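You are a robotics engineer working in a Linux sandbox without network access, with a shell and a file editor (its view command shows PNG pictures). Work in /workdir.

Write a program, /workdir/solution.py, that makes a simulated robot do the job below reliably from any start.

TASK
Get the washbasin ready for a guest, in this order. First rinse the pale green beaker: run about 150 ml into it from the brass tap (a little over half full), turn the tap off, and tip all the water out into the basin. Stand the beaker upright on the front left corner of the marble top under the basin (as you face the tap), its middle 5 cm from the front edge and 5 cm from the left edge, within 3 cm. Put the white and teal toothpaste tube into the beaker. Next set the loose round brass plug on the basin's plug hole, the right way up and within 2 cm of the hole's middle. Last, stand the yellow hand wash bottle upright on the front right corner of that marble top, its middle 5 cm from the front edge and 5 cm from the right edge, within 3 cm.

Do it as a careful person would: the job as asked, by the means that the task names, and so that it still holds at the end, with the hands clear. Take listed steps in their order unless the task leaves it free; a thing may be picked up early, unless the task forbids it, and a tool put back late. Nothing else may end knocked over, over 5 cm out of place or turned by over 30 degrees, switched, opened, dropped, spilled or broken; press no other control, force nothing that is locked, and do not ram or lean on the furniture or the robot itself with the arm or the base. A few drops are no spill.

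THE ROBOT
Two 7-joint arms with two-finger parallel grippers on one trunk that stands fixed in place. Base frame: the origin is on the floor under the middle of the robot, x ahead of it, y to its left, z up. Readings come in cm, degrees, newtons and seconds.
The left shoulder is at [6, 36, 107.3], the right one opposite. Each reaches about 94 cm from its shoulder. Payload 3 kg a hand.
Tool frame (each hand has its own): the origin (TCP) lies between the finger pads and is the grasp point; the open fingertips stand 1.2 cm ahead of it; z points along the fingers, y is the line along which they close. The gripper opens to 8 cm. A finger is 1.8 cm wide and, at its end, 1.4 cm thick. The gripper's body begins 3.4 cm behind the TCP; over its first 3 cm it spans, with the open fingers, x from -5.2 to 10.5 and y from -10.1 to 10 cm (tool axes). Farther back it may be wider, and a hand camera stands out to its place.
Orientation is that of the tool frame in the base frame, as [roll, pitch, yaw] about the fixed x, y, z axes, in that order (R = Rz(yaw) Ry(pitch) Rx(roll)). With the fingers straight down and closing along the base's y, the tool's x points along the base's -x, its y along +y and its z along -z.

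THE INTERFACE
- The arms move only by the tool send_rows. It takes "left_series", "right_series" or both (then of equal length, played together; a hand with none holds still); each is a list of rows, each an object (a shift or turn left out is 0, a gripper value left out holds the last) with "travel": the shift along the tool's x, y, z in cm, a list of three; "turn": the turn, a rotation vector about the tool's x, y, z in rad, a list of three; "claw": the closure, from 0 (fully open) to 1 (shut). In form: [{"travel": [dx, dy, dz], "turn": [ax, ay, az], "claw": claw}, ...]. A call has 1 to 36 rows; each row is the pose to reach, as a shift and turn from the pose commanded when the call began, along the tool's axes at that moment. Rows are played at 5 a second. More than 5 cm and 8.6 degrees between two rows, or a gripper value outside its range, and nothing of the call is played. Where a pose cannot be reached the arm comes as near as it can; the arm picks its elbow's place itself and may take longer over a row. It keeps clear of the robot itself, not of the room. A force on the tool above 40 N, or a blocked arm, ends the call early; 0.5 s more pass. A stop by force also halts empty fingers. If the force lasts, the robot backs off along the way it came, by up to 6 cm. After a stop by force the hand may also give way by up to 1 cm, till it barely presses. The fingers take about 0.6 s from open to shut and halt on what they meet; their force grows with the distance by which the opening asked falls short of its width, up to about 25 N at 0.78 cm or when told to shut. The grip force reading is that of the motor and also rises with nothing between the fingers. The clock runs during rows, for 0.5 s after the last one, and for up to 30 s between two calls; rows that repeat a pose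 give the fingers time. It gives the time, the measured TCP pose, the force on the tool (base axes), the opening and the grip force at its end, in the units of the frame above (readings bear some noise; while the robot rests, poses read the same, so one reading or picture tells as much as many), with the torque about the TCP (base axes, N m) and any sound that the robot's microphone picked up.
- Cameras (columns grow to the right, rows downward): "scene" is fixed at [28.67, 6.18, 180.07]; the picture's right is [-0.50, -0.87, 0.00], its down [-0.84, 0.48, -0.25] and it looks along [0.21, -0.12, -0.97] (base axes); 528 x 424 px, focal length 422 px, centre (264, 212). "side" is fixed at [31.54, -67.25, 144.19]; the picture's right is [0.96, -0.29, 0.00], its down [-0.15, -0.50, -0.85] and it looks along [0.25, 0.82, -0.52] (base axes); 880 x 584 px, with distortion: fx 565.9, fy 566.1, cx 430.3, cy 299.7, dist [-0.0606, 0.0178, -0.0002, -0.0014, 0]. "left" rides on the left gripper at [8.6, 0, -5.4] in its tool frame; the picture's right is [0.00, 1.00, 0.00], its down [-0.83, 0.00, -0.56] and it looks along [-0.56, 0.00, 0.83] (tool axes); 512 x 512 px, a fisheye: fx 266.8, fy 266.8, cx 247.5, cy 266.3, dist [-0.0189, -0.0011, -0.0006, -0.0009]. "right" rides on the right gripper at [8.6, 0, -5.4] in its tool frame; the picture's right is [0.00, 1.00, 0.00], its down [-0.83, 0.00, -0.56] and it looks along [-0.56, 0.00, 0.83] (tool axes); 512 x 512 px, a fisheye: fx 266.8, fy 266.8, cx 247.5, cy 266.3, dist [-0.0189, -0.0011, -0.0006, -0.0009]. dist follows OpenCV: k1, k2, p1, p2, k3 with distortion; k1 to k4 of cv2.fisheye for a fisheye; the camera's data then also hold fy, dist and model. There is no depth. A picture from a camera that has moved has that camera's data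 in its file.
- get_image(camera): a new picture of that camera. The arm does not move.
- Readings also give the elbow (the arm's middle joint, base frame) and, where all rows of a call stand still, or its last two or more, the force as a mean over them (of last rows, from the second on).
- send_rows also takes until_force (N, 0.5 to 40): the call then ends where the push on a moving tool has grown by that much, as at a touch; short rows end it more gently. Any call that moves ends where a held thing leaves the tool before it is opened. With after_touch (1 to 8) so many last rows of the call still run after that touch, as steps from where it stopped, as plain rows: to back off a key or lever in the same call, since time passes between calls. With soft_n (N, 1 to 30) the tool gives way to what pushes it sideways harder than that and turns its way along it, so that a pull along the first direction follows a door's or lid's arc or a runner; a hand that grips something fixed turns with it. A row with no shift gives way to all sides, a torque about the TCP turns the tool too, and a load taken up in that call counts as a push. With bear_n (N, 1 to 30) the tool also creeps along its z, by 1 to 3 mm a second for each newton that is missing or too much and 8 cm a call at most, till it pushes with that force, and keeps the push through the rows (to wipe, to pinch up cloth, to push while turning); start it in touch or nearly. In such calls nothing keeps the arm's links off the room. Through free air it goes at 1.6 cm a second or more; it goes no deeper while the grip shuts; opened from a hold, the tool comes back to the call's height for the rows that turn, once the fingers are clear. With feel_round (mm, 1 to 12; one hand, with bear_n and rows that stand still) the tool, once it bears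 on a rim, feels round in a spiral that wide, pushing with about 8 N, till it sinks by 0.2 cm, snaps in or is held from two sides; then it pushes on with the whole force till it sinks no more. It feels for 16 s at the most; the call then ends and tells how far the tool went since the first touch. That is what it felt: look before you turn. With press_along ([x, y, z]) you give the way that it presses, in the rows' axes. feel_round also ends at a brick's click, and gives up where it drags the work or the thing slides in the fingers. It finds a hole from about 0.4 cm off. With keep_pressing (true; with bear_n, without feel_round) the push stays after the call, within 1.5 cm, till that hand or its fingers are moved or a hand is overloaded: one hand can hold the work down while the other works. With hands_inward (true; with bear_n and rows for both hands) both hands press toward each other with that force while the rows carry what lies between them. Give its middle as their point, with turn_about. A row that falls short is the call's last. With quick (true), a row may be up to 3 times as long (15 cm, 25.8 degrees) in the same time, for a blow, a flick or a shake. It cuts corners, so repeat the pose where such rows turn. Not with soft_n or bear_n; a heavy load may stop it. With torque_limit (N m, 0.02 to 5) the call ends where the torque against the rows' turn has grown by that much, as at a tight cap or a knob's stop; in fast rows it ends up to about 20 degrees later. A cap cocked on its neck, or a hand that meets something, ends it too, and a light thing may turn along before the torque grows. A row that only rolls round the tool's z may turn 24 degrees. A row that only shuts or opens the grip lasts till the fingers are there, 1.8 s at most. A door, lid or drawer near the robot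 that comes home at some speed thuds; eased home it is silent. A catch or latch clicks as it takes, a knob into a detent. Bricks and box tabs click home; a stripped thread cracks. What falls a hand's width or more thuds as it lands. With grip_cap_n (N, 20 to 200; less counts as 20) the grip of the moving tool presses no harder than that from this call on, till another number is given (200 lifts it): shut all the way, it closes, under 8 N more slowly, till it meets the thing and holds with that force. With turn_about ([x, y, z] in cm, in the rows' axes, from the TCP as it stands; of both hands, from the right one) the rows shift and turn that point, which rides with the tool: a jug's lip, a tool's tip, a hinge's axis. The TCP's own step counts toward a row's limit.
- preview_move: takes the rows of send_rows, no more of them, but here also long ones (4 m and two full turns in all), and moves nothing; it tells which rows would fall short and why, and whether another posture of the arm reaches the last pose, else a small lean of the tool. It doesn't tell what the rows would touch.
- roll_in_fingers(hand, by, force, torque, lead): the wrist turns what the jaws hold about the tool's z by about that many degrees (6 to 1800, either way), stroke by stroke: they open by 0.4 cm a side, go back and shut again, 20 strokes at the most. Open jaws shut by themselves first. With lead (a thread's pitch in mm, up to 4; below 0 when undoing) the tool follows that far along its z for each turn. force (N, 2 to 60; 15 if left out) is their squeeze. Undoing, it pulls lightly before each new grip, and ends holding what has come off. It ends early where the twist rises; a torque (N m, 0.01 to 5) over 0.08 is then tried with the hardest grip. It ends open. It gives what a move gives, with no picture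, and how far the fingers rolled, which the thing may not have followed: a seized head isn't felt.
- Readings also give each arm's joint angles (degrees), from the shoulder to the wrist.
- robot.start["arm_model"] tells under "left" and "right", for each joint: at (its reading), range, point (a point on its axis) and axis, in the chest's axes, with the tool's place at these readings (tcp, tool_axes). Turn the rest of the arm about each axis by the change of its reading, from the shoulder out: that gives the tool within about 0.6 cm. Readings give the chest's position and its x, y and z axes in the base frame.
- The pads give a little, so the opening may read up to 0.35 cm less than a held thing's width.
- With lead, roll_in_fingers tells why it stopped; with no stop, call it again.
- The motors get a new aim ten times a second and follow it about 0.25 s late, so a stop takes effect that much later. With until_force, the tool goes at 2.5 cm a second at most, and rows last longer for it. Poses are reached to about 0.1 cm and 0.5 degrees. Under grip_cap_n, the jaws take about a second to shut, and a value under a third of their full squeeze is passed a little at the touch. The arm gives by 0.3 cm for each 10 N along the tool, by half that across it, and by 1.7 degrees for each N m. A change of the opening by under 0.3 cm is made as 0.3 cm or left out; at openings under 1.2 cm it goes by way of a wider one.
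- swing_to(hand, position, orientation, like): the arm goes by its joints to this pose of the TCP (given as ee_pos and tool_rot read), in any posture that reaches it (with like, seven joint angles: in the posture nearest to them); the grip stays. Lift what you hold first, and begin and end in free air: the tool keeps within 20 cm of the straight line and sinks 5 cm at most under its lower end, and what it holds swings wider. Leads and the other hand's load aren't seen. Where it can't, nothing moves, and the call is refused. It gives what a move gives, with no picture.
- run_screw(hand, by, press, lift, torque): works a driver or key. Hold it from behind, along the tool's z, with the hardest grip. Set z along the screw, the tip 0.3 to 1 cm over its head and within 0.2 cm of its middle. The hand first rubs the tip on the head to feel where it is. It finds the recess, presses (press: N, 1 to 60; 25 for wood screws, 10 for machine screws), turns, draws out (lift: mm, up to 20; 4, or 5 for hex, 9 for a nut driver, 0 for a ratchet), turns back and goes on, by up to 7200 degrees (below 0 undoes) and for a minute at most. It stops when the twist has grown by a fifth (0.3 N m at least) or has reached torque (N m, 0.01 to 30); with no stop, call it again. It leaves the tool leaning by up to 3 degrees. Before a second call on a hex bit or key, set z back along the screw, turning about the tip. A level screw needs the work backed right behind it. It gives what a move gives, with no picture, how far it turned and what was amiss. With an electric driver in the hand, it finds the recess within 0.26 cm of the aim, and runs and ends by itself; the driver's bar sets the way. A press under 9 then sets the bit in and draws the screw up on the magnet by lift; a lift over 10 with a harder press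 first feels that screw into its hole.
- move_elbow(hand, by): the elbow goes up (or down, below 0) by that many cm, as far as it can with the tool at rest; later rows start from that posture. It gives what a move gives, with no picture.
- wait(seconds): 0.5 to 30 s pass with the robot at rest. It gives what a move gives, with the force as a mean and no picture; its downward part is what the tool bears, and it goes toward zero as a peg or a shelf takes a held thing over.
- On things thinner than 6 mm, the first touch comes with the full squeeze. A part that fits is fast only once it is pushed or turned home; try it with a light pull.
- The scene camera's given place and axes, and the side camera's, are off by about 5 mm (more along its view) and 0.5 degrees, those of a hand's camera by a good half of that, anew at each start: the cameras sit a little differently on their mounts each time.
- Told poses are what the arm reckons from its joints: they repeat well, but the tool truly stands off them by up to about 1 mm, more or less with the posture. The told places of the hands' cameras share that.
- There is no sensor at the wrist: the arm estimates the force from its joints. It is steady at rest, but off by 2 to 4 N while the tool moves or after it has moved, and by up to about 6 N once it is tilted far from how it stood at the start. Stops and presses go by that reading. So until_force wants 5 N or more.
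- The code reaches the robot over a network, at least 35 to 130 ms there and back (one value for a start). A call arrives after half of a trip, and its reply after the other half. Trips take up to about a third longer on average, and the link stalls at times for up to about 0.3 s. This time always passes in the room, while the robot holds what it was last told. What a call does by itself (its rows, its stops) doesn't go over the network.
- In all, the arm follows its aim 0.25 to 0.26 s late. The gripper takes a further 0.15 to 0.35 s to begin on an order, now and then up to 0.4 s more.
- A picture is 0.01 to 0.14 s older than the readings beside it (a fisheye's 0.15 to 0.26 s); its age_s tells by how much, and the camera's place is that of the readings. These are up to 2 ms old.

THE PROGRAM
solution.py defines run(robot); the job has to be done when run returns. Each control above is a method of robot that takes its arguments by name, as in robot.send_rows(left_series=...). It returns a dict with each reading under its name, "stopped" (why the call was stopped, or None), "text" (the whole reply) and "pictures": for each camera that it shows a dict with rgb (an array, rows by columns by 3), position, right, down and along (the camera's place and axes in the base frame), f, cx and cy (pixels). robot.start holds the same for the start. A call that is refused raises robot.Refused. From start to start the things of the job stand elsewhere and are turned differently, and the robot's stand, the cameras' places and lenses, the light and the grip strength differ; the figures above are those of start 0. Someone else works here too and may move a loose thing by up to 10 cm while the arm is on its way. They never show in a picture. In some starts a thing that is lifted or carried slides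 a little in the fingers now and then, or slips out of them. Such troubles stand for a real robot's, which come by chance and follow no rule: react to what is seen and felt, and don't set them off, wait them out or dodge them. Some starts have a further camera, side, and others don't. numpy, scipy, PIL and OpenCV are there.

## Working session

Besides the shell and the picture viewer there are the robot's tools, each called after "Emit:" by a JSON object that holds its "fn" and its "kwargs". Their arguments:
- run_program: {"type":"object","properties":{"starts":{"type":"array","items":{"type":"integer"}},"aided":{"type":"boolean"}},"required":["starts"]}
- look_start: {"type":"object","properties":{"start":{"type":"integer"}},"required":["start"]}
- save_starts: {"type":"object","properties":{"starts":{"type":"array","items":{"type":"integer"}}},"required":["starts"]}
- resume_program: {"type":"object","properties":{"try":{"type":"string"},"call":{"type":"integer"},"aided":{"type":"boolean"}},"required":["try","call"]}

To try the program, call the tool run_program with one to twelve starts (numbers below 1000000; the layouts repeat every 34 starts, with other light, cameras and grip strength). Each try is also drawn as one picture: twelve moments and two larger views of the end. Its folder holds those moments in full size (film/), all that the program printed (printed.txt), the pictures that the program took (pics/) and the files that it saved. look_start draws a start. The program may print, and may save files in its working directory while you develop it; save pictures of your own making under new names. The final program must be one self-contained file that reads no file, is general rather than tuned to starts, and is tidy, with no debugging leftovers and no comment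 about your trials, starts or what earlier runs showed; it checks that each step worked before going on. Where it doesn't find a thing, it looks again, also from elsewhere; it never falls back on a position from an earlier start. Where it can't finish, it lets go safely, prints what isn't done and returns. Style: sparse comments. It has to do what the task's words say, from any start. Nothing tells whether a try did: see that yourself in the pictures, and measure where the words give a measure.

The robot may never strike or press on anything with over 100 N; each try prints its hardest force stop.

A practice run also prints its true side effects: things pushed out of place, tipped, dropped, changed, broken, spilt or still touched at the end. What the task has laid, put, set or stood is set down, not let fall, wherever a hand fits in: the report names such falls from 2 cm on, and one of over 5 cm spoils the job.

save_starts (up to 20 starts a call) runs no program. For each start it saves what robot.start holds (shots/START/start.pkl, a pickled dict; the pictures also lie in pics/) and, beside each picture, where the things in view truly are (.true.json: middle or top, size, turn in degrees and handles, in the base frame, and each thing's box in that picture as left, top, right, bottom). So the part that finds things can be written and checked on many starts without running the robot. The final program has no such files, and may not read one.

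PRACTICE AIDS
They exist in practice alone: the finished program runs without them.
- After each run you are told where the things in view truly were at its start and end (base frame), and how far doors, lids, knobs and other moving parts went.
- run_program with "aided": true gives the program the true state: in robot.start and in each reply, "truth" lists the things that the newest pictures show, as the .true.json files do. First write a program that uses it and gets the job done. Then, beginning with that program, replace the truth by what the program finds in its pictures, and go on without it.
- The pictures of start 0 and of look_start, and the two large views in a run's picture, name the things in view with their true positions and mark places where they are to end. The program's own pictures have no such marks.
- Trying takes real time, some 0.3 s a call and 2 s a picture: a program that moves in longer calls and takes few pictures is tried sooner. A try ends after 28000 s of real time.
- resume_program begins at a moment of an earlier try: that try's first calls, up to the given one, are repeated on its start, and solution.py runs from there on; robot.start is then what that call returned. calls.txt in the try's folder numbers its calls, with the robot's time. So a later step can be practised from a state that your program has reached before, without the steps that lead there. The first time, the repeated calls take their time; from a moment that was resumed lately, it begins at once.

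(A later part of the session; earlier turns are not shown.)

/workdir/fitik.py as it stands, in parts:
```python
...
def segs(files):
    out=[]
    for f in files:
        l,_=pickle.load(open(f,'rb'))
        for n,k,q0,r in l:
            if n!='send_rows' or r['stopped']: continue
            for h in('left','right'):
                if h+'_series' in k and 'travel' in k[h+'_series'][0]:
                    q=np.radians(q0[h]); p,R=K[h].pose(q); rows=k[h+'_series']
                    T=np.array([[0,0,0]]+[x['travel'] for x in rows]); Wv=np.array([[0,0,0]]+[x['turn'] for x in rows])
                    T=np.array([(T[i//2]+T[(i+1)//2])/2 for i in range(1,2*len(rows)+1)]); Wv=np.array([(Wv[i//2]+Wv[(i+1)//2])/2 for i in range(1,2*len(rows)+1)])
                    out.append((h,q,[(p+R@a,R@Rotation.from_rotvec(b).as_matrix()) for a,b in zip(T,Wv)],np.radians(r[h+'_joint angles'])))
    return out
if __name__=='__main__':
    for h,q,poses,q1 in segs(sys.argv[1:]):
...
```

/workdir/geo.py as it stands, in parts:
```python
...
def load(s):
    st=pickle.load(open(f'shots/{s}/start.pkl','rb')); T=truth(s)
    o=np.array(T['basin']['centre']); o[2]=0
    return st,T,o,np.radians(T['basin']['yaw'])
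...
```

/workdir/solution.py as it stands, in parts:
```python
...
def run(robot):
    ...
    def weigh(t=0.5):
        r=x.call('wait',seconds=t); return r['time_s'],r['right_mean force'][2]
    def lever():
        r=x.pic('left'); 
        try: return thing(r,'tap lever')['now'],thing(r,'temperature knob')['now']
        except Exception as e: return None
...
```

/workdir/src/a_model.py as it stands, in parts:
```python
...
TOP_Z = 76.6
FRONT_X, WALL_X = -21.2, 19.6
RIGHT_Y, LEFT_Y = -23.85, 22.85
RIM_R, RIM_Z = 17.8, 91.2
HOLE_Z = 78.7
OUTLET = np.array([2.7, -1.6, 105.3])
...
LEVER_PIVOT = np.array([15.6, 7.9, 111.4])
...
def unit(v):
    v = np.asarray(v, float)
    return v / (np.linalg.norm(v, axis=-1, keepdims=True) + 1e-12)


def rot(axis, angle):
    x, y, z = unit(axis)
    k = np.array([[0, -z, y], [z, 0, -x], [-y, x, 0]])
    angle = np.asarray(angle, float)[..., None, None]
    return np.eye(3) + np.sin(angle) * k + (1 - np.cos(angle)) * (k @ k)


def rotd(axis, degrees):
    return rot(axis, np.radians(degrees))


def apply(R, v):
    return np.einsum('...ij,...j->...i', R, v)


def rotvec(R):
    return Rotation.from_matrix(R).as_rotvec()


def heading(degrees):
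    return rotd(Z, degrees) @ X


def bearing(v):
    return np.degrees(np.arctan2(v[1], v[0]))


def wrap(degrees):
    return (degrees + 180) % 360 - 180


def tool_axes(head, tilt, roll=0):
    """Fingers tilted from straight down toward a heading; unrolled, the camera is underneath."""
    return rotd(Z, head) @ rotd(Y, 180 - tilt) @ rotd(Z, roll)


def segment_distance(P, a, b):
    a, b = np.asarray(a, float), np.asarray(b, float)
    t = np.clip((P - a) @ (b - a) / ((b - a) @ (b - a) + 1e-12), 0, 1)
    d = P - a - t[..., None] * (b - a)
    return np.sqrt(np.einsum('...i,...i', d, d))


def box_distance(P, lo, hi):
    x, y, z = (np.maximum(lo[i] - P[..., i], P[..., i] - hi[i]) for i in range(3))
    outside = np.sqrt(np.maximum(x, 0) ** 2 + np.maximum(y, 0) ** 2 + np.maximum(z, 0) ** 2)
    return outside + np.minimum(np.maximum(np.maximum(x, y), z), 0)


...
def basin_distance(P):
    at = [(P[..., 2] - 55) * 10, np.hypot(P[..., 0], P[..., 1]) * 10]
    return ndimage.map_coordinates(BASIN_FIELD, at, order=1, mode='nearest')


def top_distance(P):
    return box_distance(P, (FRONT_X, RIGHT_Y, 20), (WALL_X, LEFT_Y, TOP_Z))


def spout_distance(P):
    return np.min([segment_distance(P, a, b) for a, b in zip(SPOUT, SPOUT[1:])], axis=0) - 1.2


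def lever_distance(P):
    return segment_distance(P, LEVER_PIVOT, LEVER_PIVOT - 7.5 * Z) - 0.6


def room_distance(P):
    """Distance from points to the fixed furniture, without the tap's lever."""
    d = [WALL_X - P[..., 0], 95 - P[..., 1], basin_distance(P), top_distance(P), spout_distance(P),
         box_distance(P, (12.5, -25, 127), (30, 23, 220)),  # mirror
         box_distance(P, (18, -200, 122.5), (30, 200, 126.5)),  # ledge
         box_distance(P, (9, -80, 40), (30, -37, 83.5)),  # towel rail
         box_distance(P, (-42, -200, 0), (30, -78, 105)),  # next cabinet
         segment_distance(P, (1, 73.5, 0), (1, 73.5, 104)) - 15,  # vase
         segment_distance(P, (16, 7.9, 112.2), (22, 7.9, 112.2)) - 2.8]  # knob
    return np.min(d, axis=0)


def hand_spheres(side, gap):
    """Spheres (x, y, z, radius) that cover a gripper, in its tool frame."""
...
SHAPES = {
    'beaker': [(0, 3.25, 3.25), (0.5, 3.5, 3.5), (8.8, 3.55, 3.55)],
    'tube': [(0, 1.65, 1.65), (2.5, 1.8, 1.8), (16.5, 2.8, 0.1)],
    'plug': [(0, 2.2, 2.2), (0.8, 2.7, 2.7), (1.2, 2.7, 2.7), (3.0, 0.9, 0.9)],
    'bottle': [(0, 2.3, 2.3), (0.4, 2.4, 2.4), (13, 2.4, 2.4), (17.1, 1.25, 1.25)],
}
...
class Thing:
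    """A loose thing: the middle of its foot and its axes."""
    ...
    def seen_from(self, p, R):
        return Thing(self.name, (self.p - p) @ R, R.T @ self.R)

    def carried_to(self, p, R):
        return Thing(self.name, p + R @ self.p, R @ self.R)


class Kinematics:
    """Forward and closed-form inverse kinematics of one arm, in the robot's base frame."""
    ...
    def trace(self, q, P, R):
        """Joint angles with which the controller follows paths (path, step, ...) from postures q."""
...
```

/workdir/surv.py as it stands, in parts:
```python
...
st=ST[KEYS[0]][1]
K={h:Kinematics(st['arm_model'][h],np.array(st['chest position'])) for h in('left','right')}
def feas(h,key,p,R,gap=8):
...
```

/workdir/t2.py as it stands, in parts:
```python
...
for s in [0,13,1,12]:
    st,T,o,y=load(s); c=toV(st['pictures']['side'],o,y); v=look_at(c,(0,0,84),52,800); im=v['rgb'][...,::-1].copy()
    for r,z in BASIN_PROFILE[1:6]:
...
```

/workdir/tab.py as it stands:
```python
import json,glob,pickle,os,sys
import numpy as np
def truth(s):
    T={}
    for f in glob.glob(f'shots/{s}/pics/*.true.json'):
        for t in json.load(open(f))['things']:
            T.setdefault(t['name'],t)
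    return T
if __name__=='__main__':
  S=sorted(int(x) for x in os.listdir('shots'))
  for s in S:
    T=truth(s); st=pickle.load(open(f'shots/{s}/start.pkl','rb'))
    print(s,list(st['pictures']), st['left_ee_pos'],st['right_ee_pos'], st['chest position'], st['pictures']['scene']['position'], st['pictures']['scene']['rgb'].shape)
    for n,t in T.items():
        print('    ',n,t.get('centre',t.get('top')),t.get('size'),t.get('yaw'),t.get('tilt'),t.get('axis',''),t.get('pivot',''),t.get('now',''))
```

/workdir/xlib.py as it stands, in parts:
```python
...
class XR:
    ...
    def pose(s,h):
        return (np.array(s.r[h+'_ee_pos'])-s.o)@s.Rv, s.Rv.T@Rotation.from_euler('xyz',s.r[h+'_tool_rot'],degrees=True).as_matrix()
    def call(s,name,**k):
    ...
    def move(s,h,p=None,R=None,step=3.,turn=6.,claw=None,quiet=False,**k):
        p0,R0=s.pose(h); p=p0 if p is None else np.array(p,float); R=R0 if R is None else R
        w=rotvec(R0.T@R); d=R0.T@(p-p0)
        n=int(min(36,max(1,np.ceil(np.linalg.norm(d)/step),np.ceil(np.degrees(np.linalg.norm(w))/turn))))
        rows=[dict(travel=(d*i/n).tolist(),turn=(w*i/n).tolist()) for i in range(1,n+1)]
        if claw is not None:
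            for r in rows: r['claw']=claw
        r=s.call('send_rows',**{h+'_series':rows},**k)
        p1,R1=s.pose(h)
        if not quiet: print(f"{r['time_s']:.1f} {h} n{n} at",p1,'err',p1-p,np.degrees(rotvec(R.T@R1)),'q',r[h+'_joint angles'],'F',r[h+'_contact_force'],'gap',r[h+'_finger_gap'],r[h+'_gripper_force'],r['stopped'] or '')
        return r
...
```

View /workdir/v/a.png

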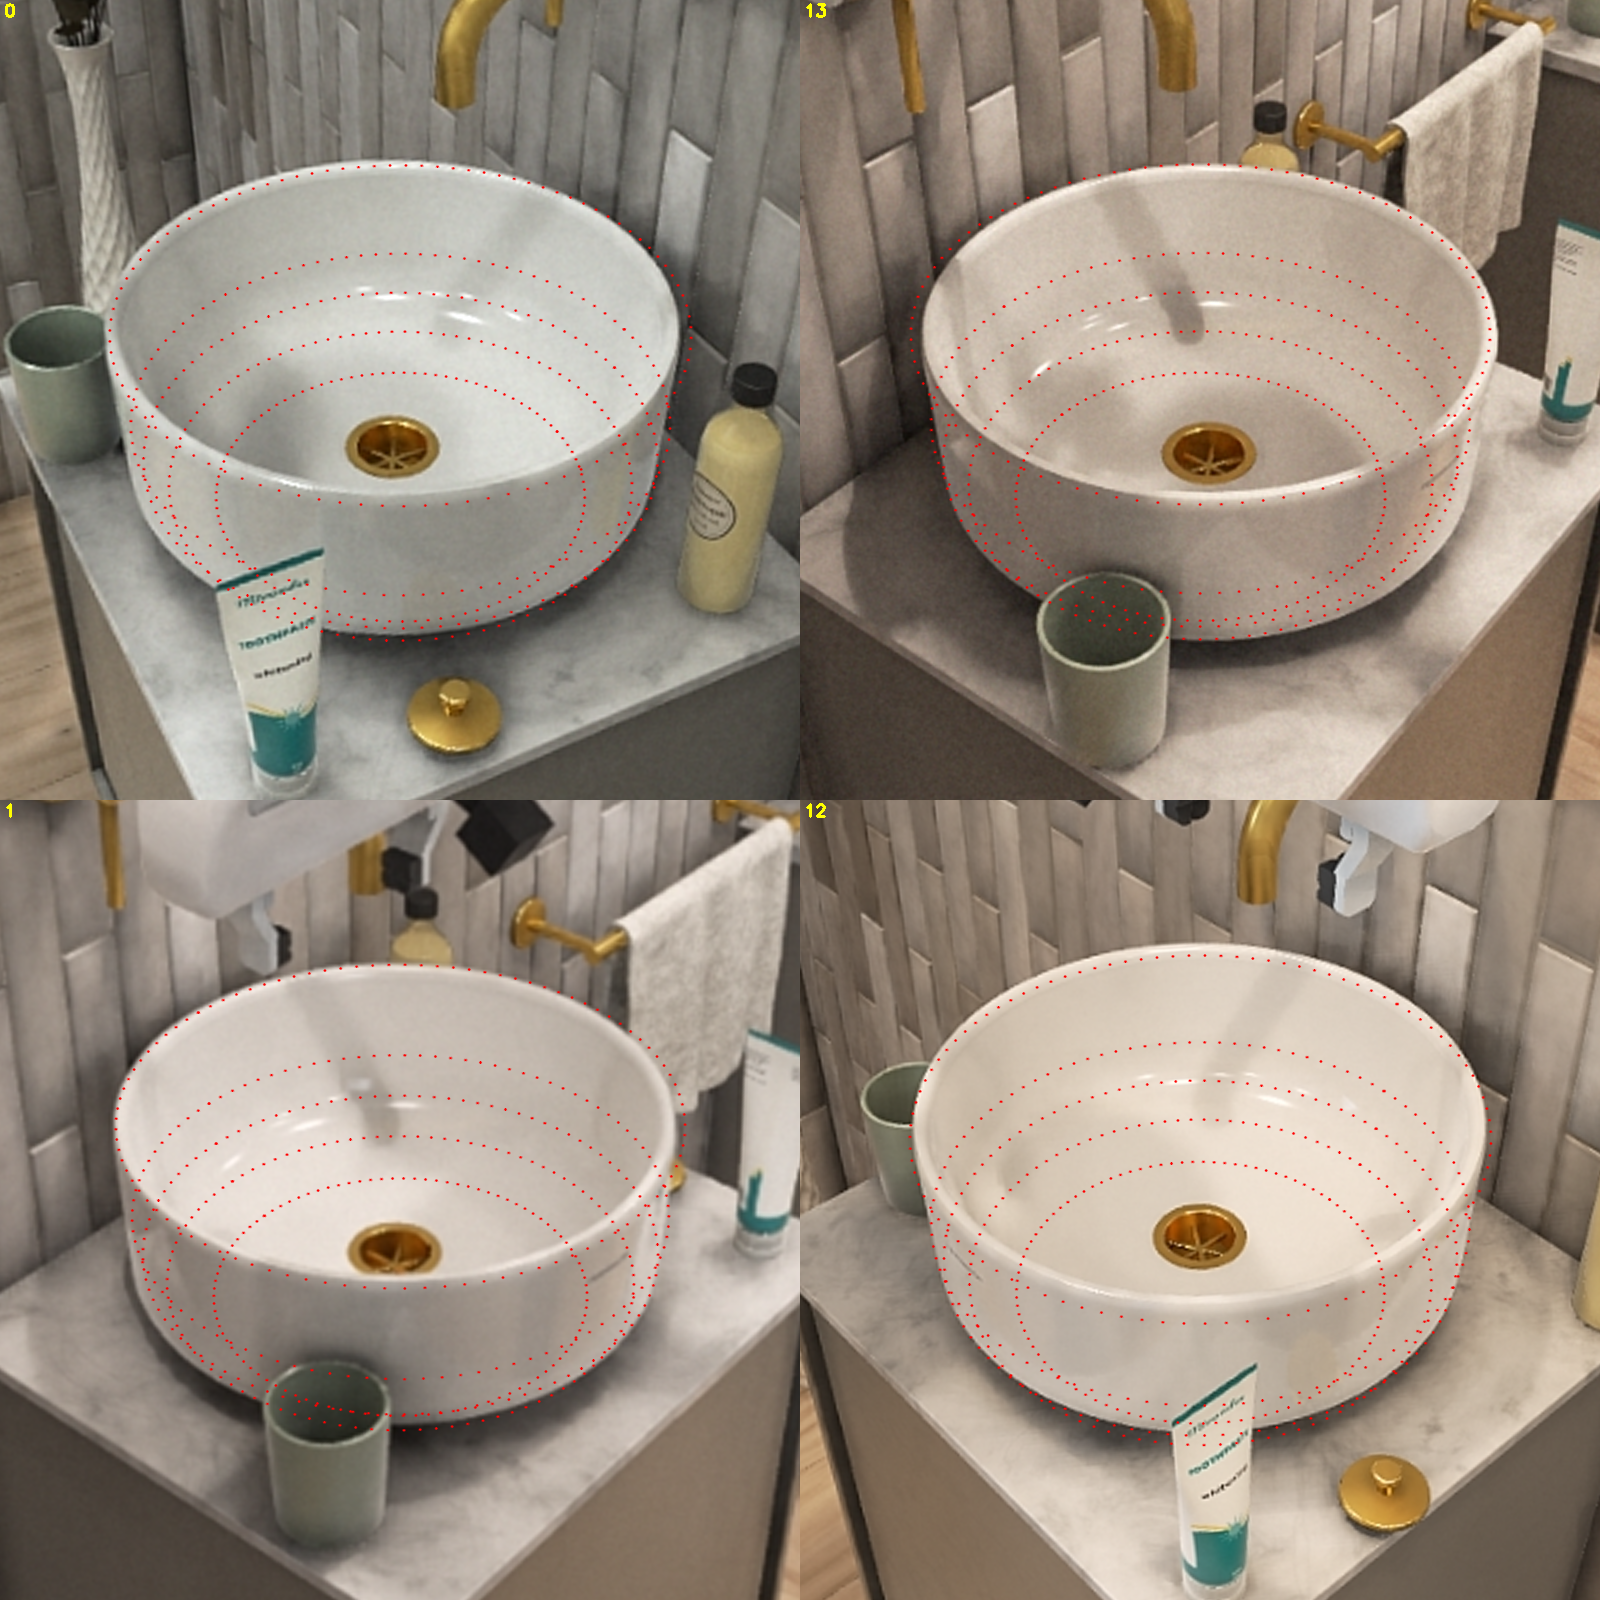

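```bash
cd /workdir; cat > src/b_arm.py <<'E'


class Trouble(Exception):
    """A step went wrong and has to be looked at and tried again."""


class Halted(Trouble):
    """A motion ended before its goal."""


@dataclass
class Path:
    """Tool poses joined by straight lines, with what the hand holds (in its frame) or goes to take."""
    poses: list
    gap: float = 8.0
    load: Thing = None
    target: str = None
    cost: float = 0.0
    hold: Thing = None

    def samples(self, start):
        P, R = [start[0][None]], [start[1][None]]
        for (p0, R0), (p1, R1) in zip([start] + self.poses, self.poses):
            turn = rotvec(R0.T @ R1)
            n = int(max(np.linalg.norm(p1 - p0) / 1.5, np.degrees(np.linalg.norm(turn)) / 4)) + 1
            t = np.arange(1, n + 1)[:, None] / n
            P.append(p0 + t * (p1 - p0))
            R.append(R0 @ Rotation.from_rotvec(t * turn).as_matrix())
        return np.concatenate(P), np.concatenate(R)


@dataclass
class Plan:
    first: np.ndarray
    last: np.ndarray
    paths: list
    cost: float


def shortfall(value, least, ample):
    """Cost of a margin: none when it is ample, infinite below the least."""
    return np.where(value < least, np.inf, (np.maximum(ample - value, 0) / (ample - least)) ** 2)


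class Arm:
    """One arm: its readings, its collision-checked plans and its motions, in the vanity frame."""

    def __init__(self, name, world):
        self.name, self.world = name, world
        start = world.robot.start
        self.kin = Kinematics(start['arm_model'][name], np.array(start['chest position']))
        self.other = None
        self.hold = None

    def read(self, key):
        return self.world.readings[f'{self.name}_{key}']

    @property
    def q(self):
        return np.radians(self.read('joint angles'))

    @property
    def gap(self):
        return self.read('finger_gap')

    @property
    def pose(self):
        R = Rotation.from_euler('xyz', self.read('tool_rot'), degrees=True).as_matrix()
        return self.world.from_base(np.array(self.read('ee_pos'))), self.world.axes.T @ R

    def hand(self, p, R, gap):
        s = hand_spheres(self.kin.side, gap)
        return p[..., None, :] + apply(R[..., None, :, :], s[:, :3]), s[:, 3]

    def body(self):
        """Spheres around the whole arm as it stands, in the base frame."""
        links, radii = self.kin.links(self.q)
        p, R = self.kin.pose(self.q)
        ends = p + np.array([[0, 0, -3], [0, -7, -7], [0, 7, -7], [8, 0, -6], [0, 0, -13]]) @ R.T
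        foot = self.kin.shoulder - np.outer([0, 11, 22], Z)
        return np.vstack([links, ends, foot]), np.r_[radii, 6, 5, 5, 3, 6, 9, 9, 9]

    def robot_margin(self, q):
        """Clearance of the forearm and hand from the rest of the robot."""
        links, radii = self.kin.links(q)
        p, R = self.kin.pose(q)
        hand, hand_radii = self.hand(p, R, 8)
        C, r = np.concatenate([links[..., 2:, :], hand[..., 8::2, :]], -2), np.r_[radii[2:], hand_radii[8::2]]
        d = np.minimum(box_distance(C, (-22, -51, 0), (17.5, 51, 74)), segment_distance(C, (-16, 0, 74), (-16, 0, 160)) - 9)
        for centre, radius in zip(*self.other.body()):
            d = np.minimum(d, segment_distance(C, centre, centre) - radius)
        far, far_radii = C[..., 8:, :], r[8:]
        own = segment_distance(far, self.kin.shoulder, self.kin.shoulder - 30 * Z) - 8
        for i in range(2):
            own = np.minimum(own, np.linalg.norm(far - links[..., i:i + 1, :], axis=-1) - radii[i])
        return np.minimum((d - r).min(-1), (own - far_radii).min(-1))

    def link_margin(self, q):
        links, radii = self.kin.links(q)
        return (self.world.distance(self.world.from_base(links)) - radii).min(-1)

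    def margin(self, q):
        p, R = self.kin.pose(q)
        hand, radii = self.hand(p, R, self.gap)
        in_room = np.minimum((self.world.distance(self.world.from_base(hand)) - radii).min(-1), self.link_margin(q))
        return np.minimum(in_room, self.robot_margin(q))

    def path_cost(self, path, P, R):
        hand, radii = self.hand(P, R, path.gap)
        held = path.load.name if path.load else path.target
        room = np.maximum(top_distance(hand), 0) - radii
        rest = self.world.distance(hand, held, top=False) - radii
        cost = path.cost + 3 * shortfall(rest.min(), 0.2, 2.5) + 2 * shortfall(room.min(), 0.2, 1.5)
        if path.load:
            skin = P[:, None] + apply(R[:, None], path.load.skin())
            free = self.world.distance(skin, held, top=False, but=path.target).min(1)
            cost += 2 * shortfall(free.min() - min(free[0], free[-1], 1.0), -0.35, 0)
        return float(cost)

    def course_cost(self, Q):
        Q = Q[:, ::-2]
        slack = np.degrees(self.kin.slack(Q)).min(1)
        elbow = self.kin.links(Q)[0][..., 3:5, 2].mean(-1).min(1) - self.kin.shoulder[2]
        return (3 * shortfall(slack, 4, 22) + 3 * shortfall(np.degrees(Q[..., 3]).min(1), 33, 55)
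                + 3 * shortfall(self.link_margin(Q).min(1), 1, 6) + 3 * shortfall(self.robot_margin(Q).min(1), 2, 8)
                + shortfall(elbow, -5, 22) + 0.1 * np.abs(np.diff(Q, axis=1)).max(2, initial=0).sum(1))

    def plan(self, stages, anywhere=False):
        """Beam search through stages, each of which offers paths that go on from the one before.

        With anywhere, the first path may begin in any posture that reaches its first pose.
        """
        beam = [Plan(self.q, self.q, [Path([self.pose], hold=self.hold)], 0.0)]
        for stage in stages:
            offers = []
            for before in {id(plan.paths[-1]): plan.paths[-1] for plan in beam}.values():
                plans = [plan for plan in beam if plan.paths[-1] is before]
                for path in stage(before):
                    P, R = path.samples(path.poses[0] if anywhere else before.poses[-1])
                    cost = self.path_cost(path, P, R)
                    if np.isfinite(cost):
                        offers.append((plans[0].cost + cost, cost, path, P, R, plans))
            grown = []
            for _, cost, path, P, R, plans in sorted(offers, key=lambda offer: offer[0]):
                P, R = self.world.to_base(P), self.world.axes @ R
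                if anywhere:
                    plans = [Plan(q, q, [], 0.3 * np.abs(q - self.q).max()) for q in self.good_postures(P[0], R[0])]
                if plans:
                    Q, sound = self.kin.trace(np.array([plan.last for plan in plans]), P[None], R[None])
                    costs = np.where(sound, cost + self.course_cost(Q), np.inf) + [plan.cost for plan in plans]
                    grown += [Plan(plans[i].first, Q[i, -1], plans[i].paths + [path], costs[i])
                              for i in np.argsort(costs)[:6] if np.isfinite(costs[i])]
                if len({id(plan.paths[-1]) for plan in grown}) >= 16:
                    break
            beam, anywhere = sorted(grown, key=lambda plan: plan.cost)[:40], False
            if not beam:
                raise Trouble(f'the {self.name} arm finds no free way')
        best = beam[0]
        best.paths = best.paths[-len(stages):]
        return best

    def good_postures(self, p, R):
        Q = self.kin.postures(p, R)
        if not len(Q):
            return []
        costs = self.course_cost(Q[:, None])
        kept = []
        for i in np.argsort(costs)[:np.isfinite(costs).sum()]:
            if len(kept) < 14 and all(np.abs(Q[i] - q).max() > 0.2 for q in kept):
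                kept.append(Q[i])
        return kept

    def route(self, goal):
        """Postures from here to a goal with free straight joint lines between them (a lazy roadmap)."""
        start, rng = self.q, np.random.default_rng(0)
        ends = self.margin(np.array([start, goal]))
        for count, ample in ((0, 4.0), (150, 4.0), (600, 2.5)):
            blend = start + rng.uniform(0, 1, (count, 1)) * (goal - start)
            vias = blend + rng.normal(size=(count, 7)) * rng.uniform(0.05, 0.7, (count, 1))
            vias = vias[(self.kin.slack(vias) > 0.15) & (self.margin(vias) > ample + 1)] if count else vias
            nodes = np.vstack([start, goal, vias])
            length = np.linalg.norm((nodes[:, None] - nodes) * [1.5, 1.5, 1.2, 1.2, 0.7, 0.7, 0.5], axis=-1) + 0.2
            free = set()
            for _ in range(count + 1):
                total, before = dijkstra(length, indices=0, return_predecessors=True)
                if not np.isfinite(total[1]):
                    break
                chain = [1]
                while chain[0]:
                    chain.insert(0, before[chain[0]])
                for a, b in set(zip(chain, chain[1:])) - free:
                    line = np.linspace(nodes[a], nodes[b], int(length[a, b] / 0.04) + 2)
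                    away = np.abs(line[:, None] - nodes[:2]).max(-1)
                    if np.any(self.margin(line) < np.minimum((ends - 0.4 + 4 * away).min(1), ample)):
                        length[a, b] = length[b, a] = np.inf
                        break
                    free.add((a, b))
                else:
                    return nodes[chain]
        raise Trouble(f'the {self.name} arm finds no free route')

    def travel(self, goal):
        nodes = self.route(goal)
        for a, b in zip(nodes, nodes[1:]):
            self.swing(a, b)

    def swing(self, a, b):
        """Follow a straight joint line in hops so short that the robot adds no detour of its own."""
        P = self.kin.pose(np.linspace(a, b, 20))[0]
        hops = int(max(np.abs(b - a).max() / 0.8, np.linalg.norm(np.diff(P, axis=0), axis=1).sum() / 25)) + 1
        for q in np.linspace(a, b, hops + 1)[1:]:
            p, R = self.kin.pose(q)
            if np.abs(q - self.q).max() < 0.01:
                continue
            reply = self.world.call('swing_to', hand=self.name, position=p.tolist(), like=np.degrees(q).tolist(),
                                    orientation=Rotation.from_matrix(R).as_euler('xyz', degrees=True).tolist())
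            if reply['stopped'] or np.abs(q - self.q).max() > 0.35:
                raise Halted(f'the {self.name} arm missed its posture: {reply["stopped"]}')

    def rows(self, rows, **options):
        return self.world.call('send_rows', **{f'{self.name}_series': rows}, **options)

    def move(self, p, R, speed=12.0, spin=25.0, start=None, **options):
        """Move the tool straight to a pose, easing in and out; returns why it stopped early, if it did."""
        p0, R0 = start or self.pose
        shift, turn = R0.T @ (p - p0), rotvec(R0.T @ R)
        count = int(5 * max(np.linalg.norm(shift) / speed, np.degrees(np.linalg.norm(turn)) / spin)) + 1
        if count > 33:
            halfway = p0 + R0 @ shift / 2, R0 @ Rotation.from_rotvec(turn / 2).as_matrix()
            return self.move(*halfway, speed, spin, start, **options) or self.move(p, R, speed, spin, **options)
        pace = np.convolve(np.ones(count), np.ones(1 if 'until_force' in options else 3))
        steps = np.cumsum(pace) / pace.sum()
        stopped = self.rows([{'travel': (t * shift).tolist(), 'turn': (t * turn).tolist()} for t in steps], **options)['stopped']
        if not stopped and np.linalg.norm(self.pose[0] - p) > 1.2:
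            return 'fell short'
        return stopped

    def follow(self, poses, **options):
        for p, R in poses:
            stopped = self.move(p, R, **options)
            if stopped:
                raise Halted(f'the {self.name} arm stopped: {stopped}')

    def open(self, gap):
        if abs(self.gap - gap) > 0.3:
            self.rows([{'claw': 1 - gap / 8}] * 2)

    def shut(self, force=200):
        self.rows([{'claw': 1}] * 3, grip_cap_n=force)
E
cat > src/d_task.py <<'E'


BEAKER_GOAL = np.array([FRONT_X + 5, LEFT_Y - 5, TOP_Z])
BOTTLE_GOAL = np.array([FRONT_X + 5, RIGHT_Y + 5, TOP_Z])
RELAY_SPOT = np.array([FRONT_X + 3.8, LEFT_Y - 8.6, TOP_Z])
PLUG_GOAL = np.array([0, 0, HOLE_Z])
BEAKER_FLOOR = 0.5
CARRY_Z = RIM_Z + 2.0
WATER_ML = 150
ML_PER_N = 1000 / 9.81
OPENING = {'beaker': 8.0, 'tube': 4.5, 'plug': 4.5, 'bottle': 5.5}
HELD_GAP = {'beaker': (6.4, 7.5), 'tube': (0.15, 2.2), 'plug': (0.8, 2.4), 'bottle': (1.8, 3.0)}


def flat(v):
    return v * [1, 1, 0]


def holding(hold, foot, R):
    """The tool pose with axes R that brings a held thing's foot to a place."""
    return foot - R @ hold.p, R


def grasps(thing, tilts):
    """Stage: from a pose with a good view of an upright thing to the pose that grips it."""
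    inward = bearing(-thing.p)
    if thing.name == 'tube':
        heads = bearing(thing.R[:, 0]) + np.array([0, 180])
    else:
        heads = inward + np.arange(-90, 91, 15)

    def stage(_):
        for head in heads:
            for tilt in tilts:
                R, ahead = tool_axes(head, tilt), heading(head)
                if thing.name == 'beaker':
                    p = thing.at(thing.height - 1.2) - ahead * tilt / 100
                    way = [p - 10 * ahead + 7 * Z, p - 5 * ahead + 0.8 * Z]
                else:
                    p = thing.at(thing.height + {'tube': -2.0, 'plug': 0.2, 'bottle': -0.7}[thing.name])
                    way = [p - 10 * R[:, 2], p - 4 * R[:, 2]]
                yield Path([(w, R) for w in way + [p]], OPENING[thing.name], target=thing.name, hold=thing.seen_from(p, R))
    return stage


def carried(before, poses, cost=0.0, target=None):
    return Path(poses, np.mean(HELD_GAP[before.hold.name]), before.hold, target, cost, before.hold)


def lifted(before, height):
    """Poses that take the held thing off the basin's side and raise its foot to a height."""
    p, R = before.poses[-1]
    thing = before.hold.carried_to(p, R)
    if thing.p[2] > height - 0.2:
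        return []
    reach = np.hypot(*thing.p[:2])
    outward = unit(flat(thing.p)) * (np.clip(RIM_R + 1.2 + np.max(SHAPES[thing.name], 0)[1] - reach, 0, 3.5) if reach > RIM_R else 0)
    first = min(1.2, height - thing.p[2])
    return [(p + first * Z + 0.3 * outward, R), (p + first * Z + outward, R), (p + (height - thing.p[2]) * Z + outward, R)]


def turns(before, most=90):
    """Tool axes that keep the held thing upright, each with its turn about the vertical."""
    R = before.poses[-1][1]
    lean = np.cross(R @ before.hold.R[:, 2], Z)
    upright = rot(lean, np.arcsin(np.linalg.norm(lean))) @ R if np.linalg.norm(lean) > 1e-6 else R
    return [(angle, rotd(Z, angle) @ upright) for angle in np.arange(-most, most + 1, 15)]


def along_top(goal):
    """Stage: carry a thing low over the top, around the basin, and stand it at a goal."""
    def stage(before):
        rise = lifted(before, TOP_Z + 1.5)
        p, R0 = rise[-1] if rise else before.poses[-1]
        foot = p + R0 @ before.hold.p
        span = wrap(bearing(goal) - bearing(foot))
        least = RIM_R + 1.1 + np.max(SHAPES[before.hold.name], 0)[1]
        for angle, R in turns(before):
            poses = list(rise)
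            for t in np.linspace(0, 1, int(abs(span) / 15) + 2)[1:]:
                at = flat(foot + t * (goal - foot))
                at = unit(at) * max(np.linalg.norm(at), least) + (TOP_Z + 1.5) * Z
                poses.append(holding(before.hold, at, rotd(Z, angle * (t - 1)) @ R))
            yield carried(before, poses + [holding(before.hold, goal, R)], abs(angle) / 90)
    return stage


def over_basin(goal, into=None):
    """Stage: carry a thing over the basin and lower it at a goal."""
    def stage(before):
        rise = lifted(before, CARRY_Z)
        p, R0 = rise[-1] if rise else before.poses[-1]
        middle = flat(p + goal) / 2
        middle *= min(1, 9 / np.linalg.norm(middle))
        for angle, R in turns(before, 120):
            poses = [holding(before.hold, middle + CARRY_Z * Z, rotd(Z, -angle / 2) @ R),
                     holding(before.hold, flat(goal) + CARRY_Z * Z, R), holding(before.hold, goal, R)]
            yield carried(before, rise + poses, abs(angle) / 90, into)
    return stage


def onto_hole(before):
    """Stage: bring the plug to the plug hole, the hand no more tilted than the bowl allows."""
    rise = lifted(before, CARRY_Z)
    for angle, upright in turns(before):
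        ahead, tilt = unit(np.cross(upright[:, 1], Z)), np.degrees(np.arccos(-upright[2, 2]))
        for lean in {0, min(0, 25 - tilt), np.clip(22 - tilt, -15, 15)}:
            R = rotd(upright[:, 1], -lean) @ upright
            goal = PLUG_GOAL + 2.2 * np.sin(np.radians(abs(lean))) * Z
            feet = [CARRY_Z * Z - 6 * ahead, goal + 4 * Z - ahead, goal + 1.5 * Z, goal]
            yield carried(before, rise + [holding(before.hold, f, R) for f in feet], abs(angle) / 90 + abs(lean) / 10)


def under_tap(before):
    """Stage: hold the beaker under the outlet, from the side away from the lever."""
    rise = lifted(before, CARRY_Z)
    for angle, R in turns(before, 135):
        ahead = np.cross(R[:, 1], Z)
        if 15 <= bearing(ahead) <= 80:
            at = flat(OUTLET) - 0.8 * ahead
            feet = [at - 5 * ahead + CARRY_Z * Z, at + (OUTLET[2] - 7 - before.hold.height) * Z]
            yield carried(before, rise + [holding(before.hold, f, R) for f in feet], abs(bearing(ahead) - 45) / 30)


def tipping(before):
    """Stage: tip the beaker sideways about its lip over the middle of the bowl, and right it again."""
    for angle, R in turns(before, 45)[::2]:
        ahead = np.cross(R[:, 1], Z)
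        for side in (-70, 70):
            way = rotd(Z, side) @ ahead
            lip = before.hold.at(before.hold.height) + 3.5 * R.T @ way
            for height in (98, 102, 106):
                poses = []
                for tip in (0, 30, 55, 75, 95, 118):
                    tipped = rotd(np.cross(Z, way), tip) @ R
                    poses.append((np.array([-4, -1, height]) + way * 1.5 - 2 * ahead - tipped @ lip, tipped))
                yield carried(before, poses + poses[-2::-1], abs(angle) / 60 + (height - 98) / 4)


def letting_go(before):
    """Stage: draw the open hand back from what it has set down."""
    p, R = before.poses[-1]
    name = before.hold.name
    back = 6 * unit(Z - np.cross(R[:, 1], Z)) if name == 'beaker' else -5 * R[:, 2]
    yield Path([(p + back, R), (p + 2 * back, R)], OPENING[name], target=name)


def on_lever(angle, p, R):
    turn = rotd(Y, angle)
    return LEVER_PIVOT + turn @ (p - LEVER_PIVOT), turn @ R


def lever_grasps(_):
    """Stage: pinch the lever's end from the left and pull it."""
    p = LEVER_PIVOT - 6.7 * Z
    for head in (-20, -28, -36):
        for tilt in (68, 75, 82):
            R = tool_axes(head, tilt)
            poses = [(p - 11 * R[:, 2], R), (p - 3 * R[:, 2], R), (p, R), on_lever(16, p, R)]
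            yield Path(poses, 3.5, target='lever')
E
cat > src/e_job.py <<'E'


class Job:
    def __init__(self, robot):
        self.world = World(robot)
        self.left, self.right = Arm('left', self.world), Arm('right', self.world)
        self.left.other, self.right.other = self.right, self.left
        self.eyes = Eyes(self.world)
        self.things = self.world.things

    def park(self, arm):
        """Fold an arm and turn it away from the washbasin."""
        postures = np.radians([(a, -45, 0, 130, 0, 95, 0) for a in range(-150, 151, 10)])
        reach = self.world.from_base(arm.kin.pose(postures)[0])
        apart = np.minimum(np.linalg.norm(reach[:, :2] - (-10, 0), axis=1), 60)
        cost = shortfall(arm.margin(postures), 3, 12) + (60 - apart) / 8 + 0.3 * np.abs(postures[:, 0] - arm.q[0])
        arm.travel(postures[np.argmin(cost)])

    def pick(self, arm, name, tilts, stages):
        """Take a thing, looking at it again from close by just before the fingers go in."""
        for _ in range(5):
            thing = self.things[name]
            plan = arm.plan([grasps(thing, tilts)] + stages, anywhere=True)
            arm.travel(plan.first)
            arm.open(OPENING[name])
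            seen = self.eyes.confirm(arm, name)
            if np.linalg.norm(seen.p - thing.p) > 1.0:
                continue
            poses = [(p + seen.p - thing.p, R) for p, R in plan.paths[0].poses]
            arm.follow(poses[1:2], speed=8)
            if not arm.move(*poses[2], speed=2.5, until_force=7):
                arm.shut()
                low, high = HELD_GAP[name]
                if low < arm.gap < high:
                    arm.hold = seen.seen_from(*arm.pose)
                    return
            arm.open(OPENING[name])
            arm.follow(poses[1::-1], speed=6)
        raise Trouble(f'the {name} could not be gripped')

    def set_down(self, arm, stages):
        path, away = arm.plan(stages + [letting_go]).paths
        p, R = path.poses[-1]
        arm.follow(path.poses[:-1], speed=8)
        arm.follow([(p + 1.2 * Z, R)], speed=6)
        arm.move(p - 0.2 * Z, R, speed=1.0, until_force=6)
        name = arm.hold.name
        self.things[name] = arm.hold.carried_to(*arm.pose)
        arm.open(OPENING[name])
        arm.hold = None
        arm.follow(away.poses[:1], speed=5)
        arm.follow(away.poses[1:])
        self.eyes.confirm(arm, name)

    def weigh(self, seconds=0.5):
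        reply = self.world.call('wait', seconds=seconds)
        return reply['time_s'] - seconds / 2, -reply['right_mean force'][2] * ML_PER_N

    def fill(self):
        arm = self.left
        plan = arm.plan([lever_grasps], anywhere=True)
        view, near, grip, _ = plan.paths[0].poses
        arm.open(3.5)
        arm.travel(plan.first)
        self.eyes.confirm(arm, 'lever')
        arm.follow([near], speed=8)
        arm.follow([grip], speed=2.5, until_force=7)
        arm.shut(20)
        self.weigh()
        _, empty = self.weigh(1)
        opened, closed = on_lever(11, *grip), on_lever(-5, *grip)
        arm.move(*opened, speed=3, start=grip)
        log = [self.weigh()]
        while True:
            log.append(self.weigh())
            (t0, w0), (t1, w1) = log[-2:]
            rate = (w1 - w0) / (t1 - t0)
            print('fill', round(t1, 2), round(w1 - empty, 1), round(rate, 1))
            if w1 - empty + rate * 2.0 > WATER_ML or len(log) > 25:
                break
        arm.move(*closed, speed=3, start=opened)
        print('closed', arm.read('contact_force'), arm.pose[0], self.weigh()[1] - empty, self.weigh(2)[1] - empty)
        arm.move(*grip, start=closed)
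        arm.open(3.5)
        arm.follow([near, view], speed=6)
        self.eyes.confirm(arm, 'lever')
        self.park(arm)

    def rinse(self):
        arm = self.right
        stages = [under_tap, tipping, over_basin(BEAKER_GOAL), letting_go]
        try:
            arm.plan([grasps(self.things['beaker'], (50, 57))] + stages, anywhere=True)
        except Trouble:
            self.pick(self.left, 'beaker', (20, 30, 40), [along_top(RELAY_SPOT), letting_go])
            self.set_down(self.left, [along_top(RELAY_SPOT)])
            self.park(self.left)
        self.pick(arm, 'beaker', (50, 57), stages)
        arm.follow(arm.plan(stages).paths[0].poses, speed=8)
        self.fill()
        poses = arm.plan(stages[1:]).paths[0].poses
        arm.follow(poses[:2], speed=5, spin=20)
        for pose in poses[2:6]:
            arm.follow([pose], speed=4, spin=12)
            print('pour', self.weigh(), self.weigh())
        self.weigh(2)
        arm.follow(poses[6:])
        self.set_down(arm, [over_basin(BEAKER_GOAL)])

    def run(self):
        self.eyes.locate()
        self.park(self.left)
        self.park(self.right)
        self.rinse()
        arm = self.right
        goal = self.things['beaker'].at(BEAKER_FLOOR)
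        for name, tilts, stage in (('tube', (0, 12, 24), over_basin(goal, 'beaker')), ('plug', (20, 27, 34, 41), onto_hole),
                                   ('bottle', (0, 15, 30, 42), along_top(BOTTLE_GOAL))):
            self.pick(arm, name, tilts, [stage, letting_go])
            self.set_down(arm, [stage])
        self.park(arm)


def run(robot):
    Job(robot).run()
E
cat > src/c_world.py <<'E'


class World:
    """The link to the robot, the vanity's place in the base frame and the loose things' last known poses."""

    def __init__(self, robot):
        self.robot, self.readings = robot, dict(robot.start)
        self.origin, self.axes = np.zeros(3), np.eye(3)
        self.things = {}

    def call(self, control, **arguments):
        try:
            reply = getattr(self.robot, control)(**arguments)
        except self.robot.Refused as refusal:
            raise Halted(f'{control} was refused: {refusal}') from refusal
        self.readings.update(reply)
        return reply

    def from_base(self, P):
        return (P - self.origin) @ self.axes

    def to_base(self, P):
        return self.origin + P @ self.axes.T

    def distance(self, P, *touched, top=True):
        d = [room_distance(P)] + [thing.distance(P) for name, thing in self.things.items() if name not in touched]
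        if top:
            d.append(top_distance(P))
        if 'lever' not in touched:
            d.append(lever_distance(P))
        return np.min(d, axis=0)
E
cat > src/x_aided.py <<'E'


TRUE_NAME = {'beaker': 'rinsing beaker', 'tube': 'toothpaste tube', 'plug': 'basin plug', 'bottle': 'hand wash bottle', 'lever': 'tap lever'}
class Eyes:
    def __init__(self, world): self.world = world
    def take(self, truth):
        T = {t['name']: t for t in (truth['things'] if isinstance(truth, dict) else truth)}
        for n, full in TRUE_NAME.items():
            if full in T and n != 'lever':
                t = T[full]; c = self.world.from_base(np.array(t['centre'])); c[2] = t['foot_top_z'][0]
                self.world.things[n] = Thing(n, c, self.world.axes.T @ rotd(Z, t['yaw']))
        return T
    def locate(self):
        tr = self.world.robot.start['truth']
        T = {t['name']: t for t in (tr['things'] if isinstance(tr, dict) else tr)}
        self.world.origin = flat(np.array(T['basin']['centre'])); self.world.axes = rotd(Z, T['basin']['yaw'])
        self.take(tr)
    def confirm(self, arm, name):
        T = self.take(self.world.call('get_image', camera=arm.name)['truth'])
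        t = T.get(TRUE_NAME[name], {})
        print('   true', name, self.world.from_base(np.array(t['centre'])).round(2) if t else None, t.get('tilt'), t.get('now'))
        return self.world.things.get(name)
E
cat > src/x_debug.py <<'E'


import pickle as _pickle, time as _time, traceback as _tb
np.set_printoptions(precision=2, suppress=True, linewidth=200)
_LOG, _PICS = [], []
_call0 = World.call
def _call(self, control, **k):
    q0 = {h: self.readings[h + '_joint angles'] for h in ('left', 'right')}
    import sys
    f = sys._getframe(1); chain = []
    while f and len(chain) < 9:
        if f.f_code.co_name not in ('rows', 'follow', 'move', 'swing', '_call', 'run', '<module>', '<listcomp>') and 'solution' in f.f_code.co_filename: chain.append(f.f_code.co_name)
        f = f.f_back
    r = _call0(self, control, **k)
    _LOG.append((control, k, q0, {a: b for a, b in r.items() if a not in ('pictures', 'truth')}))
    if control == 'get_image':
        _PICS.append((len(_LOG), k['camera'], r['pictures'][k['camera']], r.get('truth'), dict((a, b) for a, b in self.readings.items() if a not in ('pictures', 'truth', 'text', 'arm_model')), chain))
    elif control != 'wait':
        h = k.get('hand') or ('left' if 'left_series' in k else 'right')
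        e = '' if control != 'swing_to' else 'dq %.1f' % np.abs(np.array(k['like']) - r[h + '_joint angles']).max()
        extra = [l for l in r['text'].split('\n') if l.split(':')[0] not in r]
        print(f"#{len(_LOG)} {r['time_s']:.1f} {'<'.join(chain[:3])} {h[0]}", self.from_base(np.array(r[h + '_ee_pos'])).round(1), 'q', np.round(r[h + '_joint angles']).astype(int), 'F', r[h + '_contact_force'], 'gap', r[h + '_finger_gap'], r[h + '_gripper_force'], e, r['stopped'] or '', extra or '', r.get('sound', ''))
    return r
World.call = _call
_plan0 = Arm.plan
def _plan(self, stages, anywhere=False):
    t = _time.time()
    try: p = _plan0(self, stages, anywhere)
    except Trouble: print('  plan failed', self.name, round(_time.time() - t, 1)); raise
    print('  plan', self.name, 'cost %.2f' % p.cost, 't %.1f' % (_time.time() - t), [(round(bearing(np.cross(x.poses[-1][1][:, 1], Z))), round(np.degrees(np.arccos(-x.poses[-1][1][2, 2]))), round(float(x.cost), 1)) for x in p.paths])
    return p
Arm.plan = _plan
_run0 = run
def run(robot):
    s = robot.start
    for c, p in s['pictures'].items(): _PICS.append((0, c, p, s.get('truth'), dict((a, b) for a, b in s.items() if a not in ('pictures', 'truth', 'text')), []))
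    try: _run0(robot)
    finally:
        if not getattr(robot, 'mock', False): _pickle.dump((_LOG, _PICS), open('xlog.pkl', 'wb'))
E
python3 - <<'E'
s=open('src/a_model.py').read()
s=s.replace('''without the tap's lever."""
    d = [WALL_X - P[..., 0], 95 - P[..., 1], basin_distance(P), top_distance(P), spout_distance(P),''','''without the marble top and the tap's lever."""
    d = [WALL_X - P[..., 0], 95 - P[..., 1], basin_distance(P), spout_distance(P),''')
open('src/a_model.py','w').write(s)
s=open('src/b_arm.py').read()
s=s.replace("""        held = path.load.name if path.load else path.target
        room = np.maximum(top_distance(hand), 0) - radii
        rest = self.world.distance(hand, held, top=False) - radii
        cost = path.cost + 3 * shortfall(rest.min(), 0.2, 2.5) + 2 * shortfall(room.min(), 0.2, 1.5)
""","""        touched = path.target, path.load and path.load.name
        above = top_distance(hand) - radii
        around = self.world.distance(hand, *touched, top=False) - radii
        cost = path.cost + 3 * shortfall(around.min(), 0.2, 2.5) + 2 * shortfall(above.min(), 0.2, 1.5)
""").replace("self.world.distance(skin, held, top=False, but=path.target)","self.world.distance(skin, *touched, top=False)")
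s=s.replace("""        return (self.world.distance(self.world.from_base(links)) - radii).min(-1)""","""        return (self.world.distance(self.world.from_base(links), self.hold and self.hold.name) - radii).min(-1)""")
open('src/b_arm.py','w').write(s)
E
cat > build.sh <<'E'
#!/bin/bash
# build.sh aided|debug|final
cd /workdir/src
case $1 in
aided) cat a_model.py b_arm.py c_world.py x_aided.py d_task.py e_job.py x_debug.py;;
debug) cat a_model.py b_arm.py c_world.py c_eyes.py d_task.py e_job.py x_debug.py;;
final) cat a_model.py b_arm.py c_world.py c_eyes.py d_task.py e_job.py;;
esac > ${2:-/workdir/solution.py}
E
chmod +x build.sh
cat > mock.py <<'E'
# kinematic mock of the robot to check planning offline
import sys,os,importlib.util,io,contextlib,time
os.environ['OMP_NUM_THREADS']='1'; os.environ['OPENBLAS_NUM_THREADS']='1'
from geo import load
import numpy as np
from scipy.spatial.transform import Rotation as Rot
os.system('./build.sh aided /tmp/mock_solution_%d.py'%os.getpid())
spec=importlib.util.spec_from_file_location('S','/tmp/mock_solution_%d.py'%os.getpid()); S=importlib.util.module_from_spec(spec); sys.modules['S']=S; spec.loader.exec_module(S)
class Mock:
    mock=True
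    class Refused(Exception): pass
    def __init__(s,n,edit=None):
        st,T,o,y=load(n); s.T=T; s.o=o; s.Rv=S.rot(S.Z,y)
        for k,v in (edit or {}).items():
            t=T[S.TRUE_NAME[k]]; t['centre']=list(o+s.Rv@np.array([v[0],v[1],t['centre'][2]]))
            if len(v)>2: t['yaw']=v[2]+np.degrees(y)
        st['truth']=list(T.values()); s.start=st; s.t=0; s.w=0
        s.K={h:S.Kinematics(st['arm_model'][h],np.array(st['chest position'])) for h in('left','right')}
        s.q={h:np.radians(st[h+'_joint angles']) for h in s.K}; s.gap={h:8. for h in s.K}; s.held={}
        s.th={n:S.Thing(n,np.array(T[f]['centre'][:2]+[76.6]),S.rotd(S.Z,T[f]['yaw'])) for n,f in S.TRUE_NAME.items() if n!='lever'}
    def reply(s):
        s.t+=1; r=dict(stopped=None,text='',time_s=s.t)
        for h,k in s.K.items():
            p,R=k.pose(s.q[h]); r.update({h+'_ee_pos':p.tolist(),h+'_tool_rot':Rot.from_matrix(R).as_euler('xyz',degrees=True).tolist(),h+'_joint angles':np.degrees(s.q[h]).tolist(),h+'_finger_gap':s.gap[h],h+'_gripper_force':0,h+'_contact_force':[0,0,0],h+'_mean force':[0,0,-s.w]})
            if h in s.held: s.th[s.held[h].name]=s.held[h].carried_to(p,R)
        return r
    def wait(s,seconds):
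        p=(s.K['left'].pose(s.q['left'])[0]-s.o)@s.Rv
        if s.gap['left']==1.15 and p[0]<15: s.w+=0.13
        return s.reply()
    def swing_to(s,hand,position,orientation,like): s.q[hand]=np.radians(like); return s.reply()
    def get_image(s,camera):
        r=s.reply(); r['pictures']={camera:None}
        r['truth']=[dict(name=S.TRUE_NAME[n],centre=t.at(t.height/2).tolist(),foot_top_z=[t.p[2]],yaw=S.bearing(t.R[:,0])) for n,t in s.th.items()]; return r
    def send_rows(s,**k):
        h='left' if 'left_series' in k else 'right'; rows=k[h+'_series']; K=s.K[h]; p,R=K.pose(s.q[h])
        assert len(rows)<=36
        tv=np.array([[0,0,0]]+[r.get('travel',[0,0,0]) for r in rows],float); tn=np.array([[0,0,0]]+[r.get('turn',[0,0,0]) for r in rows],float)
        assert np.linalg.norm(np.diff(tv,axis=0),axis=1).max()<5 and np.degrees(np.linalg.norm(np.diff(tn,axis=0),axis=1)).max()<8.6
        Q,ok=K.trace(s.q[h][None],(p+tv@R.T)[None],(R@Rot.from_rotvec(tn).as_matrix())[None]); s.q[h]=Q[0,-1]
        if K.slack(Q).min()<0: print('LIMIT')
        c=rows[-1].get('claw')
        if c is not None:
            s.gap[h]=8*(1-c); s.held.pop(h,None)
            if c==1:
                s.gap[h]=1.15
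                for n,t in s.th.items():
                    if t.distance(p)<1 and (n!='beaker' or p[2]<t.p[2]+9): s.held[h]=t.seen_from(p,R); s.gap[h]=np.mean(S.HELD_GAP[n])
        return s.reply()
def trial(n,edit=None,verbose=False):
    buf=io.StringIO(); t=time.time(); err=''
    with contextlib.redirect_stdout(sys.stdout if verbose else buf):
        try: S.run(Mock(n,edit))
        except S.Trouble as e: err='TROUBLE '+str(e)
    L=buf.getvalue().split('\n')
    pl=[l.split() for l in L if l.startswith('  plan')]
    print(n,edit or '','%.0fs'%(time.time()-t),'calls',sum(l.startswith('#') for l in L),' '.join(p[1][0]+(p[3] if p[1]!='failed' else '') for p in pl),err,[l for l in L if 'LIMIT' in l or 'not done' in l.lower()] or '',flush=True)
if __name__=='__main__':
    v='-v' in sys.argv
    for a in sys.argv[1:]:
        if a!='-v': trial(int(a),verbose=v)
E
python3 mock.py 0 -v 2>&1 | grep -v "^#" | cut -c1-200
```

```text
  plan right cost 22.28 t 2.4 [(8, 50, 0.0), (23, 50, 0.7), (8, 50, 1.2), (8, 50, 0.0), (8, 50, 0.0)]
  plan right cost 22.28 t 2.4 [(8, 50, 0.0), (23, 50, 0.7), (8, 50, 1.2), (8, 50, 0.0), (8, 50, 0.0)]
   true beaker [-17.9  13.6  81. ] None None
  plan right cost 18.13 t 2.1 [(23, 50, 0.7), (8, 50, 1.2), (8, 50, 0.0), (8, 50, 0.0)]
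  plan left cost 2.85 t 0.1 [(-35, 62, 0.0)]
   true lever None None None
fill 31.75 26.5 13.3
fill 32.75 39.8 13.3
fill 33.75 53.0 13.3
fill 34.75 66.3 13.3
fill 35.75 79.5 13.3
fill 36.75 92.8 13.3
fill 37.75 106.0 13.3
fill 38.75 119.3 13.3
fill 39.75 132.5 13.3
closed [0, 0, 0] [ 16.18   7.9  104.73] 132.51783893985726 132.51783893985726
   true lever None None None
  plan right cost 12.11 t 2.0 [(8, 50, 1.2), (8, 50, 0.0), (8, 50, 0.0)]
pour (55.75, 132.51783893985726) (56.75, 132.51783893985726)
pour (58.75, 132.51783893985726) (59.75, 132.51783893985726)
pour (61.75, 132.51783893985726) (62.75, 132.51783893985726)
pour (64.75, 132.51783893985726) (65.75, 132.51783893985726)
  plan right cost 6.70 t 0.2 [(8, 50, 0.0), (8, 50, 0.0)]
   true beaker [-16.2   17.85  80.8 ] None None
  plan right cost 0.76 t 1.3 [(0, 12, 0.0), (0, 12, 0.0), (0, 12, 0.0)]
   true tube [-16.4  -19.4   84.85] None None
  plan right cost 0.29 t 0.6 [(0, 12, 0.0), (0, 12, 0.0)]
   true tube [-16.2   17.85  84.95] None None
  plan right cost 7.14 t 2.3 [(58, 34, 0.0), (58, 22, 1.2), (58, 22, 0.0)]
   true plug [ -6.4 -20.4  78.1] None None
  plan right cost 6.25 t 0.6 [(58, 22, 1.2), (58, 22, 0.0)]
   true plug [ 0.17  0.26 80.42] None None
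  plan right cost 1.94 t 0.8 [(36, 42, 0.0), (81, 42, 0.5), (81, 42, 0.0)]
   true bottle [ 13.2  -18.5   85.15] None None
  plan right cost 0.77 t 0.3 [(81, 42, 0.5), (81, 42, 0.0)]
   true bottle [-16.2  -18.85  84.95] None None
0  18s calls 0   
```

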